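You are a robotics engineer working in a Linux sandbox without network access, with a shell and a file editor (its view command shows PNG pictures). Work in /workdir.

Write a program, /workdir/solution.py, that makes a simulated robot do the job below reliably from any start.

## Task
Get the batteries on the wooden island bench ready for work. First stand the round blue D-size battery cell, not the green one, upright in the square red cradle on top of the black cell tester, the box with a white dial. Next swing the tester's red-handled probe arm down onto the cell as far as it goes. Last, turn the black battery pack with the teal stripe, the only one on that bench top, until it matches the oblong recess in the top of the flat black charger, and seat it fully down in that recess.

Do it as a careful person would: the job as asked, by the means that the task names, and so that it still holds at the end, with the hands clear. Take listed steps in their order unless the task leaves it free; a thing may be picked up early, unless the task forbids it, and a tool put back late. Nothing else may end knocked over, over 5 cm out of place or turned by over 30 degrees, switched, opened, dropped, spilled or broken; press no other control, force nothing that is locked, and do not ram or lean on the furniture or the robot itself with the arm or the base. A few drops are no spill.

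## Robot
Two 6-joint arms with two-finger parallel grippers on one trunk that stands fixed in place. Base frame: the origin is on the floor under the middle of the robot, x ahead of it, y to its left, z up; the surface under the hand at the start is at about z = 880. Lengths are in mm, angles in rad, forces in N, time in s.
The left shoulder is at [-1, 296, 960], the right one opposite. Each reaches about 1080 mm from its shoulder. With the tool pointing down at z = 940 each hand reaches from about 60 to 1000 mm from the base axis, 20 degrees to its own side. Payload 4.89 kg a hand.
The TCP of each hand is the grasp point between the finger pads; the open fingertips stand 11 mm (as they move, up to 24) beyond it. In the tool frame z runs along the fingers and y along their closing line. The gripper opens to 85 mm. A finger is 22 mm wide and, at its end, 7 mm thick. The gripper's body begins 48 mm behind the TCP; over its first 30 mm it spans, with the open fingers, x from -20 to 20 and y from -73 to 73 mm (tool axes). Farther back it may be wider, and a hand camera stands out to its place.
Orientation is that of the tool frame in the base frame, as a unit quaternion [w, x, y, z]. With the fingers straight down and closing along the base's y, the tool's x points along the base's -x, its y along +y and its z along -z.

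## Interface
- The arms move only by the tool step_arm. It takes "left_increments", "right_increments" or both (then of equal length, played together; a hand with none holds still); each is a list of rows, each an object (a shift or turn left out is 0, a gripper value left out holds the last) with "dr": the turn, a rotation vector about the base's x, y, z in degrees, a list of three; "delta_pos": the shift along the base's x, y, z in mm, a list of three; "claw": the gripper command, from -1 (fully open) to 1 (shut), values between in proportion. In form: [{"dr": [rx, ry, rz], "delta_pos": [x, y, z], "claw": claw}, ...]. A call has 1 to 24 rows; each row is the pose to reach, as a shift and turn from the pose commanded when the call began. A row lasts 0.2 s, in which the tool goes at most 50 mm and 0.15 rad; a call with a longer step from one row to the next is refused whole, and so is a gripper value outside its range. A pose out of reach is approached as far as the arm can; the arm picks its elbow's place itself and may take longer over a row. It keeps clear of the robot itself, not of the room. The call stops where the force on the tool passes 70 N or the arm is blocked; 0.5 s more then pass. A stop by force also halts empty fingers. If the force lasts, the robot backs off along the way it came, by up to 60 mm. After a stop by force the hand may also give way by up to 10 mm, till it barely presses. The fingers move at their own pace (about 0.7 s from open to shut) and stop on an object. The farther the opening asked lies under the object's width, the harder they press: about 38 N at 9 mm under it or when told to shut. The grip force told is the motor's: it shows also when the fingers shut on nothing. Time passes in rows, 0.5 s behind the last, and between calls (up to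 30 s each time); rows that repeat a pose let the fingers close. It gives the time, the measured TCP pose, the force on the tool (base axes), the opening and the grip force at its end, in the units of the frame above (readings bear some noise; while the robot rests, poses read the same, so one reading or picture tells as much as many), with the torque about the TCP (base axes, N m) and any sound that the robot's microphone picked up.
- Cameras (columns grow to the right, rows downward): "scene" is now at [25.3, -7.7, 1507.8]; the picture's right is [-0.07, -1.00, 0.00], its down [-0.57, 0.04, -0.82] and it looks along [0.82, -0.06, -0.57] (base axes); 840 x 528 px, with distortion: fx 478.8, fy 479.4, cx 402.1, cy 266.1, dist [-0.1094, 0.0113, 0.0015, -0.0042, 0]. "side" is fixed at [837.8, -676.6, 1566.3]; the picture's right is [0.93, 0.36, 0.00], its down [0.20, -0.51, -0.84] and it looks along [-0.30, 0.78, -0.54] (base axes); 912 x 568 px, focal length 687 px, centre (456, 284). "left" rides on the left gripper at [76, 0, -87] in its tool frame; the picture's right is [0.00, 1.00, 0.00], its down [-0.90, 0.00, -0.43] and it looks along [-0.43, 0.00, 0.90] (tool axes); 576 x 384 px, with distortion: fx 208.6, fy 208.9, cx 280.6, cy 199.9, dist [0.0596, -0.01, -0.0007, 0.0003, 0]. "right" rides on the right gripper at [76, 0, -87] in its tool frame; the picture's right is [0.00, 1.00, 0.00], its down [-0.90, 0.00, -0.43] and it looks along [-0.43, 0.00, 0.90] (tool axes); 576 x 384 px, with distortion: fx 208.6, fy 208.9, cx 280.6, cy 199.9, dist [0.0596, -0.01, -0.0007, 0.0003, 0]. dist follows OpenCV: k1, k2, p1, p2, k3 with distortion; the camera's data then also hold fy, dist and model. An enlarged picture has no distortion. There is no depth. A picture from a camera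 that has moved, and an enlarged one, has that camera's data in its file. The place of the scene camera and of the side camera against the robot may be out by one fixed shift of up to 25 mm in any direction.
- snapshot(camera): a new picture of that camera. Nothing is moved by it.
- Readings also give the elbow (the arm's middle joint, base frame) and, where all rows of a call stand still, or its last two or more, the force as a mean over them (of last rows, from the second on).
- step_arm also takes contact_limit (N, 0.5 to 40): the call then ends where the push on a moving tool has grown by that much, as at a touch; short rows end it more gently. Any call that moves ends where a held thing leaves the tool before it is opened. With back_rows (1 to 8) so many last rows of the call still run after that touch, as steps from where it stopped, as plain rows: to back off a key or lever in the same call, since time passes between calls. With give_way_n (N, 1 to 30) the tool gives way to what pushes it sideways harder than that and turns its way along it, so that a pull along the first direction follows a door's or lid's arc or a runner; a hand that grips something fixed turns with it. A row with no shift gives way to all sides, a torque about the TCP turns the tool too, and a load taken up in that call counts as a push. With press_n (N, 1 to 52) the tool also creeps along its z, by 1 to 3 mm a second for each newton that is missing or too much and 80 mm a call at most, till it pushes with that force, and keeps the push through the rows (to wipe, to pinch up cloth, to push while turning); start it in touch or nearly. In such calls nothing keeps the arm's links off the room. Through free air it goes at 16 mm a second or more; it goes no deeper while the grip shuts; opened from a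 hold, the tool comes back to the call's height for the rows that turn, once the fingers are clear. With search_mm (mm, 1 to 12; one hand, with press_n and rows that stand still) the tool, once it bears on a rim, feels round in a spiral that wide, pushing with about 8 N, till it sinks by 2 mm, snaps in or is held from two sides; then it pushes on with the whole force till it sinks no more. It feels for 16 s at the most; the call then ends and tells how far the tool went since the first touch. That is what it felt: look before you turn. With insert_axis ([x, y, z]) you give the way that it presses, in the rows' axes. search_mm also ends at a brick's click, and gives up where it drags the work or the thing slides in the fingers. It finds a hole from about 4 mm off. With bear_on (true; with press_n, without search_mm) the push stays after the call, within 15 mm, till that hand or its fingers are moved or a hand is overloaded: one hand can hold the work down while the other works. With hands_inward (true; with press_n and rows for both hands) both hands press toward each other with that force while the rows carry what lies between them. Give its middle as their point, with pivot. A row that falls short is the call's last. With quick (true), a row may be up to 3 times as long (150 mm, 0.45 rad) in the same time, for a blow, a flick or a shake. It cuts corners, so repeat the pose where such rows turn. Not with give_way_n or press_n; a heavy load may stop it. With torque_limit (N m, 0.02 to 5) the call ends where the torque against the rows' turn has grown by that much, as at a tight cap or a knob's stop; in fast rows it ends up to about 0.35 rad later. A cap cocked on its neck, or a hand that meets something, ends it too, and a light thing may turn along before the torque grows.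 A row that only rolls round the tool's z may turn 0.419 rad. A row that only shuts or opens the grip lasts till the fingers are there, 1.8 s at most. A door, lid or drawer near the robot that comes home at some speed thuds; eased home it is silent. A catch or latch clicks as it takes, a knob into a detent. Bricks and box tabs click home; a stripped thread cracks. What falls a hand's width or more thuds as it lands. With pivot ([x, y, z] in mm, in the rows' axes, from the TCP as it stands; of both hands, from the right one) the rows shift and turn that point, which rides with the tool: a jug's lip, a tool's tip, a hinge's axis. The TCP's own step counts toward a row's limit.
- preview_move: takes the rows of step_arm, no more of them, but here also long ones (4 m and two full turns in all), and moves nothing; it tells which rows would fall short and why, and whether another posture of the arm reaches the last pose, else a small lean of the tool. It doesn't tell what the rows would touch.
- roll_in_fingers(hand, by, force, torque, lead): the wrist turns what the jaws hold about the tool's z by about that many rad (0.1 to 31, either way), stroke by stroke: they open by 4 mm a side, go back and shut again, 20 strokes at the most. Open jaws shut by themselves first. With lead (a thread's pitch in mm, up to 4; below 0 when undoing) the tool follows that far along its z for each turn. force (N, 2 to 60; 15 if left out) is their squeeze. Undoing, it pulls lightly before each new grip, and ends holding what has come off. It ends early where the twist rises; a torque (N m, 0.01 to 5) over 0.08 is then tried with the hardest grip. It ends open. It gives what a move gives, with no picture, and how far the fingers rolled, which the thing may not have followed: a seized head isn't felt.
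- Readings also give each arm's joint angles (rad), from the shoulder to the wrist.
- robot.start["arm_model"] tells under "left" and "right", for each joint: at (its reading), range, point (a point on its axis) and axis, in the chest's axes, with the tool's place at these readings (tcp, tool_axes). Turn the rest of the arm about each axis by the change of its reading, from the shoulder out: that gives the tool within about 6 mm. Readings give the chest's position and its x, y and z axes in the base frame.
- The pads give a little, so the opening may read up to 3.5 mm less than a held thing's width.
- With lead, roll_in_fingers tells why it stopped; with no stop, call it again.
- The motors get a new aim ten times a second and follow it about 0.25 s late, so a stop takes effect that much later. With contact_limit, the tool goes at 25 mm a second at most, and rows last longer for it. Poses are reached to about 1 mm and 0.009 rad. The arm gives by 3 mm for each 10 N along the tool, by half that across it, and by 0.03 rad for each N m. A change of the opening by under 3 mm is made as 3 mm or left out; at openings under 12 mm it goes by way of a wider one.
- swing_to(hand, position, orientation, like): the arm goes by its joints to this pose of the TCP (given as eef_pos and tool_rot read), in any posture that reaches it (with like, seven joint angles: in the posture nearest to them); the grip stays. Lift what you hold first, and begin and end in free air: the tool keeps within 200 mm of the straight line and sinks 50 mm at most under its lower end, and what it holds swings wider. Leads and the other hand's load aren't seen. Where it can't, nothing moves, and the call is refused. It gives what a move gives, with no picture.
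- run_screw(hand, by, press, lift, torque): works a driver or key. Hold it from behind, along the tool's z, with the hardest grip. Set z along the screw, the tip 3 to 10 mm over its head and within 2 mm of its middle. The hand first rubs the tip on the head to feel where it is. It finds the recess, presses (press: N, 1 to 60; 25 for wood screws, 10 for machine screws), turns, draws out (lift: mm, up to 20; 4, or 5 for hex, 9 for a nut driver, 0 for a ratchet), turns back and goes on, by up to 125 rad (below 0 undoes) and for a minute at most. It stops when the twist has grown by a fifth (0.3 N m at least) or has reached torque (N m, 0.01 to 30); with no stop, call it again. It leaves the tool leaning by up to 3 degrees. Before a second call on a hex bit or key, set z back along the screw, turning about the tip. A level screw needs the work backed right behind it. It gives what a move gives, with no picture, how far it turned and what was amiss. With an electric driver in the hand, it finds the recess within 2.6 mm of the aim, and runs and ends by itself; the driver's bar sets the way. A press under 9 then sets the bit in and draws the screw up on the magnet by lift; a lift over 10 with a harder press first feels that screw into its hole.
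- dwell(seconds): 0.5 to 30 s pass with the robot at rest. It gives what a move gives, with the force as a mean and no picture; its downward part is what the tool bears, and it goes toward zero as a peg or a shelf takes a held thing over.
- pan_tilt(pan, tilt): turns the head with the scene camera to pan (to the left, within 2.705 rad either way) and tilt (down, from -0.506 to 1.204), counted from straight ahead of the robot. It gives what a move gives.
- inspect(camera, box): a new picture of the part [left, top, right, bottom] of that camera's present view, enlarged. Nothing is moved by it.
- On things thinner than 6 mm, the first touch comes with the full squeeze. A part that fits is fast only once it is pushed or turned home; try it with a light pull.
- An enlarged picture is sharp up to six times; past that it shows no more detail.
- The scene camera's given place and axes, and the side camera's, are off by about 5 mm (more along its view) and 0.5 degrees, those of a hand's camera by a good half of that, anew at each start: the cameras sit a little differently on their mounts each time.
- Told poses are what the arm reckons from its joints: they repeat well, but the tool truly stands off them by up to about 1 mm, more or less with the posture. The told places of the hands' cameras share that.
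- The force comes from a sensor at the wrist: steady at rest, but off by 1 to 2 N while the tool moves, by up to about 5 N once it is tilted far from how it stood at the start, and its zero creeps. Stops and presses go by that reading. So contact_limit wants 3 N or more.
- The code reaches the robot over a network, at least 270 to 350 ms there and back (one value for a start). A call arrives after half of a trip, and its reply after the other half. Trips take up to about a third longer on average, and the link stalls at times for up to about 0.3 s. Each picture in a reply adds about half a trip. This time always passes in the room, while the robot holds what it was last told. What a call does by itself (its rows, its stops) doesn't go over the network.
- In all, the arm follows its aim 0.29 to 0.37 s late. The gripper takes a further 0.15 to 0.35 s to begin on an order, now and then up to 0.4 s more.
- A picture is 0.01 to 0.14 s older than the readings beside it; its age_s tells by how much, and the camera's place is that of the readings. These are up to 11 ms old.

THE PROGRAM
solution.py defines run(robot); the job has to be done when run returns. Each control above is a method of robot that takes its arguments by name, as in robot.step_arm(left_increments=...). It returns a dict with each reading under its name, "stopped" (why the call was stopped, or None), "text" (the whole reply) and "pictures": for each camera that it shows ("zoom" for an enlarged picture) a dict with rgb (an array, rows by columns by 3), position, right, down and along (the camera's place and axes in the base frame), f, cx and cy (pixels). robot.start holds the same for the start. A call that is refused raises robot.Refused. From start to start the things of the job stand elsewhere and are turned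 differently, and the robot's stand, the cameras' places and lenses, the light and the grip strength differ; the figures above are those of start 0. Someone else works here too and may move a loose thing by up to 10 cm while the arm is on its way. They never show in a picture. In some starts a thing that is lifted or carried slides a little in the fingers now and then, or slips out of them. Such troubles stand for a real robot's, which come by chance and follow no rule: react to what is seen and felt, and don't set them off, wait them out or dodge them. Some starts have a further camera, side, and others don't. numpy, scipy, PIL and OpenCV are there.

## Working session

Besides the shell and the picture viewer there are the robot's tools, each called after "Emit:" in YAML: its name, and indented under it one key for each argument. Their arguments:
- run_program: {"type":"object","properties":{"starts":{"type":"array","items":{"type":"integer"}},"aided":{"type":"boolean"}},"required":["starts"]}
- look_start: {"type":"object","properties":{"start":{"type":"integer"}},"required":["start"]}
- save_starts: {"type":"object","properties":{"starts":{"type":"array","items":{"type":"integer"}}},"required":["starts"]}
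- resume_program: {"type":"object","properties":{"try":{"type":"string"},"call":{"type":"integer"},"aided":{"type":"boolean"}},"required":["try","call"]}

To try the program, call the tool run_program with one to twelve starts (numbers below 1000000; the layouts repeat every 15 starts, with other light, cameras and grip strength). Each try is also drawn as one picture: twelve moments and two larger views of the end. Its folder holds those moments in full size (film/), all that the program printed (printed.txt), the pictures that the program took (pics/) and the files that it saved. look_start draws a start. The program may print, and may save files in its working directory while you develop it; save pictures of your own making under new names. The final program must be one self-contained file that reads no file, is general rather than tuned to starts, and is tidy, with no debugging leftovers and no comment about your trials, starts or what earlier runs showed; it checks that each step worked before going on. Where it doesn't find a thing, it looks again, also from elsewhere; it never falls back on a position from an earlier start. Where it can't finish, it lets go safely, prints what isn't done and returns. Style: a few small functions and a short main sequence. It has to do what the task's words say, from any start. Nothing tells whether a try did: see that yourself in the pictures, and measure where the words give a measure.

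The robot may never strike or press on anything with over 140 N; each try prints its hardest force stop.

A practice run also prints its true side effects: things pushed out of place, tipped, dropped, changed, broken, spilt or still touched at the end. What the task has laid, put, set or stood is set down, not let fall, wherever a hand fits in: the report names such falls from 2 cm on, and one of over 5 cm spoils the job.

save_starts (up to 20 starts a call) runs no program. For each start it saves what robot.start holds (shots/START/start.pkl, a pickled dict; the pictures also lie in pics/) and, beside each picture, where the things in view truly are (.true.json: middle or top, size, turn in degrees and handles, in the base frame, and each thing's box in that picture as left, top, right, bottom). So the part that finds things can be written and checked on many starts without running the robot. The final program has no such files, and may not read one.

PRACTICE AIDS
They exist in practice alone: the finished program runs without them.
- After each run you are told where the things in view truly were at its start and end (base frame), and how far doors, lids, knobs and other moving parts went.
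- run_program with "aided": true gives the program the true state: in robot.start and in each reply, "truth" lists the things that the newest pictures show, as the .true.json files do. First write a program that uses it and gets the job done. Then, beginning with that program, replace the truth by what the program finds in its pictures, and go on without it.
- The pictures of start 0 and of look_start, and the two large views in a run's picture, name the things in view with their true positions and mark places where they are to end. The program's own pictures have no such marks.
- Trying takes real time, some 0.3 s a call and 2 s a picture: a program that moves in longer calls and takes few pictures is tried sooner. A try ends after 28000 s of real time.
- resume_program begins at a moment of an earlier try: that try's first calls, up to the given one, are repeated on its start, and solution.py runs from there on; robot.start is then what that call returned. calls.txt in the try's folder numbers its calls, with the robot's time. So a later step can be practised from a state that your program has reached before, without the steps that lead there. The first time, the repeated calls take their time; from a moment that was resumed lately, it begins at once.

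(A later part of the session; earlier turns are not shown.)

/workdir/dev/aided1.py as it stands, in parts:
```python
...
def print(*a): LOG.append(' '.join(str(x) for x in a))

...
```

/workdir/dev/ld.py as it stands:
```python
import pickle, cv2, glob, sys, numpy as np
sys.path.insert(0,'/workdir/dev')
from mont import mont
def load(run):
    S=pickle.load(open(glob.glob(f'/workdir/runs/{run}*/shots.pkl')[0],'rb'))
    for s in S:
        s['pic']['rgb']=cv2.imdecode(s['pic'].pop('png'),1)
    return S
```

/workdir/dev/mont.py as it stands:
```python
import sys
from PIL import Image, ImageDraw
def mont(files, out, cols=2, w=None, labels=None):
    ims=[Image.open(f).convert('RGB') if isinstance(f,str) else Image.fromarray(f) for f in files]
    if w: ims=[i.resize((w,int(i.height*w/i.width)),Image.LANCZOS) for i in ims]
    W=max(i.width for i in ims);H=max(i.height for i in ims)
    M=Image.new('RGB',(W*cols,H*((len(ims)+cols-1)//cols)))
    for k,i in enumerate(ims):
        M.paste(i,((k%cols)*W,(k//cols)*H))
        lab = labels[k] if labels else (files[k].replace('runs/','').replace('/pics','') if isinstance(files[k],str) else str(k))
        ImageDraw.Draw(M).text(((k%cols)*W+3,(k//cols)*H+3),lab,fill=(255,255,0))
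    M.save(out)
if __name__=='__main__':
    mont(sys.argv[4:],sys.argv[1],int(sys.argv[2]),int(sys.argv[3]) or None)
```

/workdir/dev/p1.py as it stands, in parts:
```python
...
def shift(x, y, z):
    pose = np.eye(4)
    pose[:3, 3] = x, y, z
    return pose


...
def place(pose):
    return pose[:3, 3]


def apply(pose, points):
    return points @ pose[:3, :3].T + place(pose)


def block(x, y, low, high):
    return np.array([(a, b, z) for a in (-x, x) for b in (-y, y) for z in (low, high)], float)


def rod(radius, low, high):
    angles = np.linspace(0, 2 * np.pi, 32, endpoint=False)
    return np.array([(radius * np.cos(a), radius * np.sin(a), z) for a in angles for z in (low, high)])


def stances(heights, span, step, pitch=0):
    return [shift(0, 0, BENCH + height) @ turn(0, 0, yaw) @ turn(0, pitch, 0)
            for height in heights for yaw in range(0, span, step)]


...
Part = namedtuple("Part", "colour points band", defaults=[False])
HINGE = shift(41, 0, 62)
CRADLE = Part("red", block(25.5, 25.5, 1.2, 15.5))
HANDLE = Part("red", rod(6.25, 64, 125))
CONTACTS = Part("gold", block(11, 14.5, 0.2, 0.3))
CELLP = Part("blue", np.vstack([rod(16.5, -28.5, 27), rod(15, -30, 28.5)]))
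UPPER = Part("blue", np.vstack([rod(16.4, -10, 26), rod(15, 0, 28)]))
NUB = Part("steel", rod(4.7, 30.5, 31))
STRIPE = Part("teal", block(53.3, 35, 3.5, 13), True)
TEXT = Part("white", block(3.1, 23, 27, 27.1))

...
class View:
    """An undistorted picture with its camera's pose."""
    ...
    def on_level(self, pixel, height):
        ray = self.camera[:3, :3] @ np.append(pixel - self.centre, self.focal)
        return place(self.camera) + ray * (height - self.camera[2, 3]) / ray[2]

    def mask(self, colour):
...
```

```bash
cd /workdir; python - <<'E'
s=open('dev/p1.py').read()
s=s.replace('np.vstack([rod(16.5, -28.5, 27), rod(15, -30, 28.5)])','np.vstack([rod(16.7, -28.5, 26.5), rod(15, -30, 28)])').replace('rod(4.7, 30.5, 31)','rod(4.7, 29.5, 30)')
s=s.replace('block(53.3, 35, 3.5, 13)','block(53.3, 34.7, 3.5, 13)').replace('block(3.1, 23, 27, 27.1)','block(3.1, 22.8, 27, 27.1)')
s+='''

Thing = namedtuple("Thing", "name parts signs stances")
TESTER = Thing("tester", [CRADLE], [Part("red", apply(HINGE, HANDLE.points))], stances([75], 360, 5))
DOCK = Thing("charger", [CONTACTS], [Part("black", block(50, 35, 0, 0.1))], stances([40], 180, 10))
CELL = Thing("cell", [CELLP, NUB], [CELLP], stances([30, 70, 105], 1, 1) + stances([16.5, 56.5, 91.5], 180, 15, 90))
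PACK = Thing("pack", [STRIPE, TEXT], [Part("black", block(48, 30, 25, 26))], stances([26, 66], 180, 3))


def middle(polygon):
    moments = cv2.moments(polygon)
    return np.array([moments["m10"], moments["m01"]]) / max(moments["m00"], 1e-6)


def cover(view, part, pose):
    inside = np.zeros(view.rgb.shape[:2], np.uint8)
    cv2.fillConvexPoly(inside, np.rint(view.outline(part, pose)[1]).astype(np.int32), 1)
    return cv2.mean(view.mask(part.colour), inside)[0]


def spot(view, thing):
    """Rough poses of a thing in a picture, the likeliest first: at most one for each patch of its colour."""
    part, found = thing.parts[0], []
    for contour in cv2.findContours(view.mask(part.colour), cv2.RETR_LIST, cv2.CHAIN_APPROX_SIMPLE)[0]:
        patch = cv2.convexHull((contour + [[.5, .5], [.5, -.5], [-.5, .5], [-.5, -.5]]).reshape(-1, 2).astype(np.float32))
        area, best = cv2.contourArea(patch), (0.2, None)
        if not 150 < area / view.scale ** 2 < 12000:
            continue
        for stance in thing.stances:
            level = apply(stance, part.points.mean(axis=0))[2]
            target = view.on_level(middle(patch), level)
            if norm(target[:2]) > 1100 or target[0] < 100:
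                break
            pose = shift(*target[:2], 0) @ stance
            for _ in range(2):
                pose = shift(*target - view.on_level(middle(view.outline(part, pose)[1]), level)) @ pose
            outline = view.outline(part, pose)[1]
            shared = cv2.intersectConvexConvex(patch, outline)[0]
            score = shared / (area + cv2.contourArea(outline) - shared)
            for sign in thing.signs:
                score *= cover(view, sign, pose) if score > best[0] else 0
            if score > best[0]:
                best = score, pose
        if best[1] is not None:
            found.append(best)
    return sorted(found, key=lambda match: -match[0])
'''
open('dev/p1.py','w').write(s)
E
cat > /tmp/t8.py <<'E'
import sys,time,glob,os; sys.path.insert(0,'dev')
from ld import *; from p1 import *
np.set_printoptions(precision=0,suppress=True,linewidth=200)
def pin(pic):
    if 'dist' not in pic: return pic
    K=np.array([[pic['f'],0,pic['cx']],[0,pic['fy'],pic['cy']],[0,0,1]]); K2=K.copy(); K2[1,1]=K[0,0]
    return dict(pic,rgb=cv2.undistort(pic['rgb'],K,np.array(pic['dist']),None,K2))
NAMES={'cell tester cradle':TESTER,'charger dock':DOCK,'blue d cell':CELL,'battery pack':PACK}
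if __name__=='__main__':
  for run in sorted(os.listdir('runs')):
    if not run[:3] in('004','005'): continue
    S=load(run)
    for s in S:
        if s['tag'] not in sys.argv[1:]: continue
        v=View(pin(s['pic']),np.eye(4),np.array([700,-50,900.])); line=[]; t0=time.time()
        for n,th in NAMES.items():
            t=s['T'].get(n)
            if t is None: continue
            c=np.array(t.get('centre',t.get('top')))
            f=spot(v,th); txt=th.name[:4]+':'
            for sc,p in f[:2]:
                e=norm(place(p)-c); yaw=(np.degrees(np.arctan2(p[1,0],p[0,0]))-t['yaw']-90)
                yaw=(yaw+180)%360-180 if th is TESTER else (yaw+90)%180-90
                txt+=f' {sc:.2f}/{e:.0f}'+('' if th is CELL and p[2,2]>.9 else f'/{yaw:.0f}')
            line.append(txt.ljust(34))
        print(run[9:].ljust(3),s['tag'][:5].ljust(5),*line,round(time.time()-t0,1))
E
python /tmp/t8.py scene; python /tmp/t8.py over
```

```text
11  scene test: 0.67/37/-5                   char: 0.73/450/45 0.70/34/-5       cell: 0.54/947/51 0.52/15/-84      pack: 0.47/28/3                    0.4
2   scene test: 0.73/6/0                     char: 0.63/7/5 0.60/46/15          cell: 0.64/25/4 0.51/942/-41       pack:                              0.5
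4   scene test: 0.66/13/-5                   char: 0.65/14/5 0.62/56/-85        cell: 0.61/35/17                   pack: 0.90/14/0                    0.4
6   scene test: 0.56/12/-10                  char: 0.62/17/-5 0.60/60/5         cell: 0.49/35/-82                  pack: 0.28/3/-26                   0.5
8   scene test: 0.68/16/-5                   char: 0.64/17/-5 0.55/67/15        cell: 0.56/914/52 0.54/52/67       pack: 0.29/31/-20                  0.5
9   scene test: 0.62/41/0                    char: 0.69/33/5 0.59/45/-85        cell: 0.65/18/-1 0.53/676/-76      pack: 0.92/27/-2                   0.4
20  scene test: 0.54/28/-5                   char: 0.78/602/35 0.70/24/5        cell: 0.49/23/51 0.21/814          pack: 0.41/21/0                    0.5
21  scene test: 0.75/24/0                    char: 0.78/482/45 0.65/23/-5       cell: 0.40/19/-82                  pack: 0.25/30/-26                  0.4
22  scene test: 0.68/18/-5                   char: 0.74/10/5 0.65/480/-15       cell: 0.38/25/-36                  pack: 0.45/10/-4                   0.5
23  scene test: 0.63/12/-10                  char: 0.68/7/-5 0.58/43/5          cell: 0.54/917/52 0.42/26/67       pack: 0.31/2/-17                   0.5
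24  scene test: 0.58/17/-10                  char: 0.59/32/65 0.57/18/-5        cell: 0.68/18/-1                   pack: 0.88/13/1                    0.5
25  scene test: 0.73/25/-5                   char: 0.59/21/5 0.48/66/-65        cell: 0.31/34/-74                  pack: 0.31/27/11                   0.6
26  scene test: 0.56/7/-10                   char: 0.66/7/5 0.54/53/5           cell: 0.53/33/-84                  pack: 0.50/9/3                     0.4
27  scene test: 0.68/15/-5                   char: 0.66/11/5 0.57/47/-65        cell: 0.52/16/-55                  pack: 0.30/22/-26                  0.4
28  scene test: 0.51/22/-5                   char: 0.69/31/85 0.69/30/-5        cell: 0.35/23/-48                  pack: 0.23/32/-20                  0.3
29  scene test: 0.62/10/-10                  char: 0.62/14/5 0.55/62/5          cell: 0.61/32/66                   pack: 0.26/28/-20                  0.5
30  scene test: 0.70/30/-5                   char: 0.63/26/5 0.57/47/25         cell: 0.52/17/-69                  pack: 0.31/69/-11                  0.5
31  scene test: 0.71/17/0                    char: 0.62/14/-5 0.56/35/25        cell: 0.59/23/35                   pack: 0.93/16/-2                   0.3
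11  over  test:                              char: 0.66/286/5 0.64/7/-5         cell: 0.48/7                       pack:                              0.3
2   over  test: 0.21/7/0                     char: 0.85/295/5 0.69/363/-15      cell: 0.65/7                       pack:                              0.4
4   over  test:                              char: 0.71/417/-35 0.71/276/15     cell: 0.54/6                       pack:                              0.2
6   over  test:                              char: 0.80/273/-5 0.69/2/-5        cell: 0.62/9                       pack:                              0.3
8   over  test:                              char: 0.71/298/5 0.59/4/-5         cell: 0.37/21/67                   pack:                              0.4
9   over  test:                              char: 0.52/424/35 0.44/486/-75     cell: 0.27/7                       pack:                              0.3
20  over  test:                              char: 0.70/373/-65 0.60/395/85     cell:                              pack:                              0.3
20  over  test:                              char: 0.59/2/-15 0.58/365/-55      cell: 0.73/157/76                  pack:                              0.2
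21  over  test:                              char: 0.56/361/-25 0.52/279/-5     cell: 0.39/24/-82                  pack:                              0.2
21  over  test:                              char: 0.60/282/-5 0.59/5/5         cell: 0.70/135                     pack:                              0.2
22  over  test:                              char: 0.56/408/85 0.56/415/65      cell: 0.31/9                       pack:                              0.4
22  over  test:                              char: 0.70/3/-5 0.49/388/-15       cell: 0.62/119                     pack:                              0.3
23  over  test: 0.24/5/5                     char: 0.73/392/-65 0.64/289/-15    cell: 0.39/34/67                   pack: 0.23/8/-11                   0.4
23  over  test: 0.26/1/0                     char: 0.69/289/-5 0.62/1/-5        cell: 0.72/124                     pack: 0.36/2/1                     0.3
24  over  test:                              char: 0.69/264/5 0.58/366/-25      cell: 0.44/2                       pack:                              0.2
24  over  test:                              char: 0.84/263/-5 0.69/438/5       cell: 0.75/34/11                   pack:                              0.2
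24  over  test:                              char: 0.81/262/5 0.73/435/5        cell: 0.78/69                      pack:                              0.2
24  over  test:                              char: 0.72/262/-5 0.60/2/-5        cell: 0.75/137                     pack:                              0.2
25  over  test: 0.31/4/0                     char: 0.78/282/5 0.64/375/-45      cell: 0.50/7                       pack:                              0.3
25  over  test: 0.33/4/0                     char: 0.73/281/-15 0.49/43/45      cell: 0.52/6                       pack:                              0.3
25  over  test: 0.33/3/0                     char: 0.45/279/25 0.41/544/25      cell: 0.57/5                       pack:                              0.2
25  over  test: 0.31/5/0                     char: 0.62/5/5 0.50/279/25         cell: 0.51/8                       pack:                              0.2
26  over  test:                              char: 0.51/180/-15 0.50/403/-25    cell: 0.59/7                       pack:                              0.3
26  over  test:                              char: 0.78/276/5 0.71/383/-35      cell: 0.74/94/-44                  pack:                              0.2
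27  over  test:                              char: 0.61/437/-75 0.50/505/-25    cell: 0.41/26/-40                  pack:                              0.2
27  over  test:                              char: 0.57/2/-5 0.38/450/-75       cell: 0.75/132                     pack:                              0.2
28  over  test:                              char: 0.67/280/5 0.60/377/-35      cell: 0.34/20/-48                  pack:                              0.2
28  over  test:                              char: 0.74/281/-15 0.64/380/-45    cell: 0.36/22/-51                  pack:                              0.2
28  over  test:                              char: 0.67/374/-15 0.64/457/55     cell: 0.64/151/-23                 pack:                              0.2
28  over  test:                              char: 0.68/459/55 0.68/279/-5      cell: 0.64/152/-23                 pack:                              0.2
29  over  test:                              char: 0.69/377/-65 0.58/270/-5     cell:                              pack:                              0.3
29  over  test:                              char: 0.56/7/15 0.56/344/-5        cell: 0.79/125                     pack:                              0.2
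30  over  test:                              char: 0.76/389/-65 0.73/283/-5     cell: 0.54/5                       pack:                              0.2
30  over  test:                              char: 0.64/5/5 0.62/283/15         cell: 0.73/95/-44                  pack:                              0.2
31  over  test:                              char: 0.62/41/55 0.58/280/5        cell: 0.64/4                       pack:                              0.3
31  over  test:                              char: 0.59/4/5 0.48/280/5          cell: 0.77/91/60                   pack:                              0.2
```

```bash
cd /workdir; cat > /tmp/t9.py <<'E'
import sys; sys.path.insert(0,'/tmp')
from t8 import *
I=[]
for run,tag in [('004_start2','scene'),('005_start25','scene'),('005_start28','scene'),('004_start2','over'),('004_start9','over'),('005_start20','over')]:
    s=[s for s in load(run) if s['tag']==tag][0]
    v=View(pin(s['pic']),np.eye(4),np.array([700,-50,900.])); im=pin(s['pic'])['rgb']
    m=np.zeros_like(im); m[v.mask('black')>0]=(70,70,70)
    for c,col in (('gold',(200,170,0)),('red',(255,0,0)),('blue',(0,80,255)),('teal',(0,255,200))): m[v.mask(c)>0]=col
    box=(slice(70,370),slice(200,620)) if tag=='scene' else (slice(50,350),slice(30,450))
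    I+=[im[box],m[box]]
mont(I,'/tmp/a.png',4,500)
E
python /tmp/t9.py
```

```text
(no output)
```

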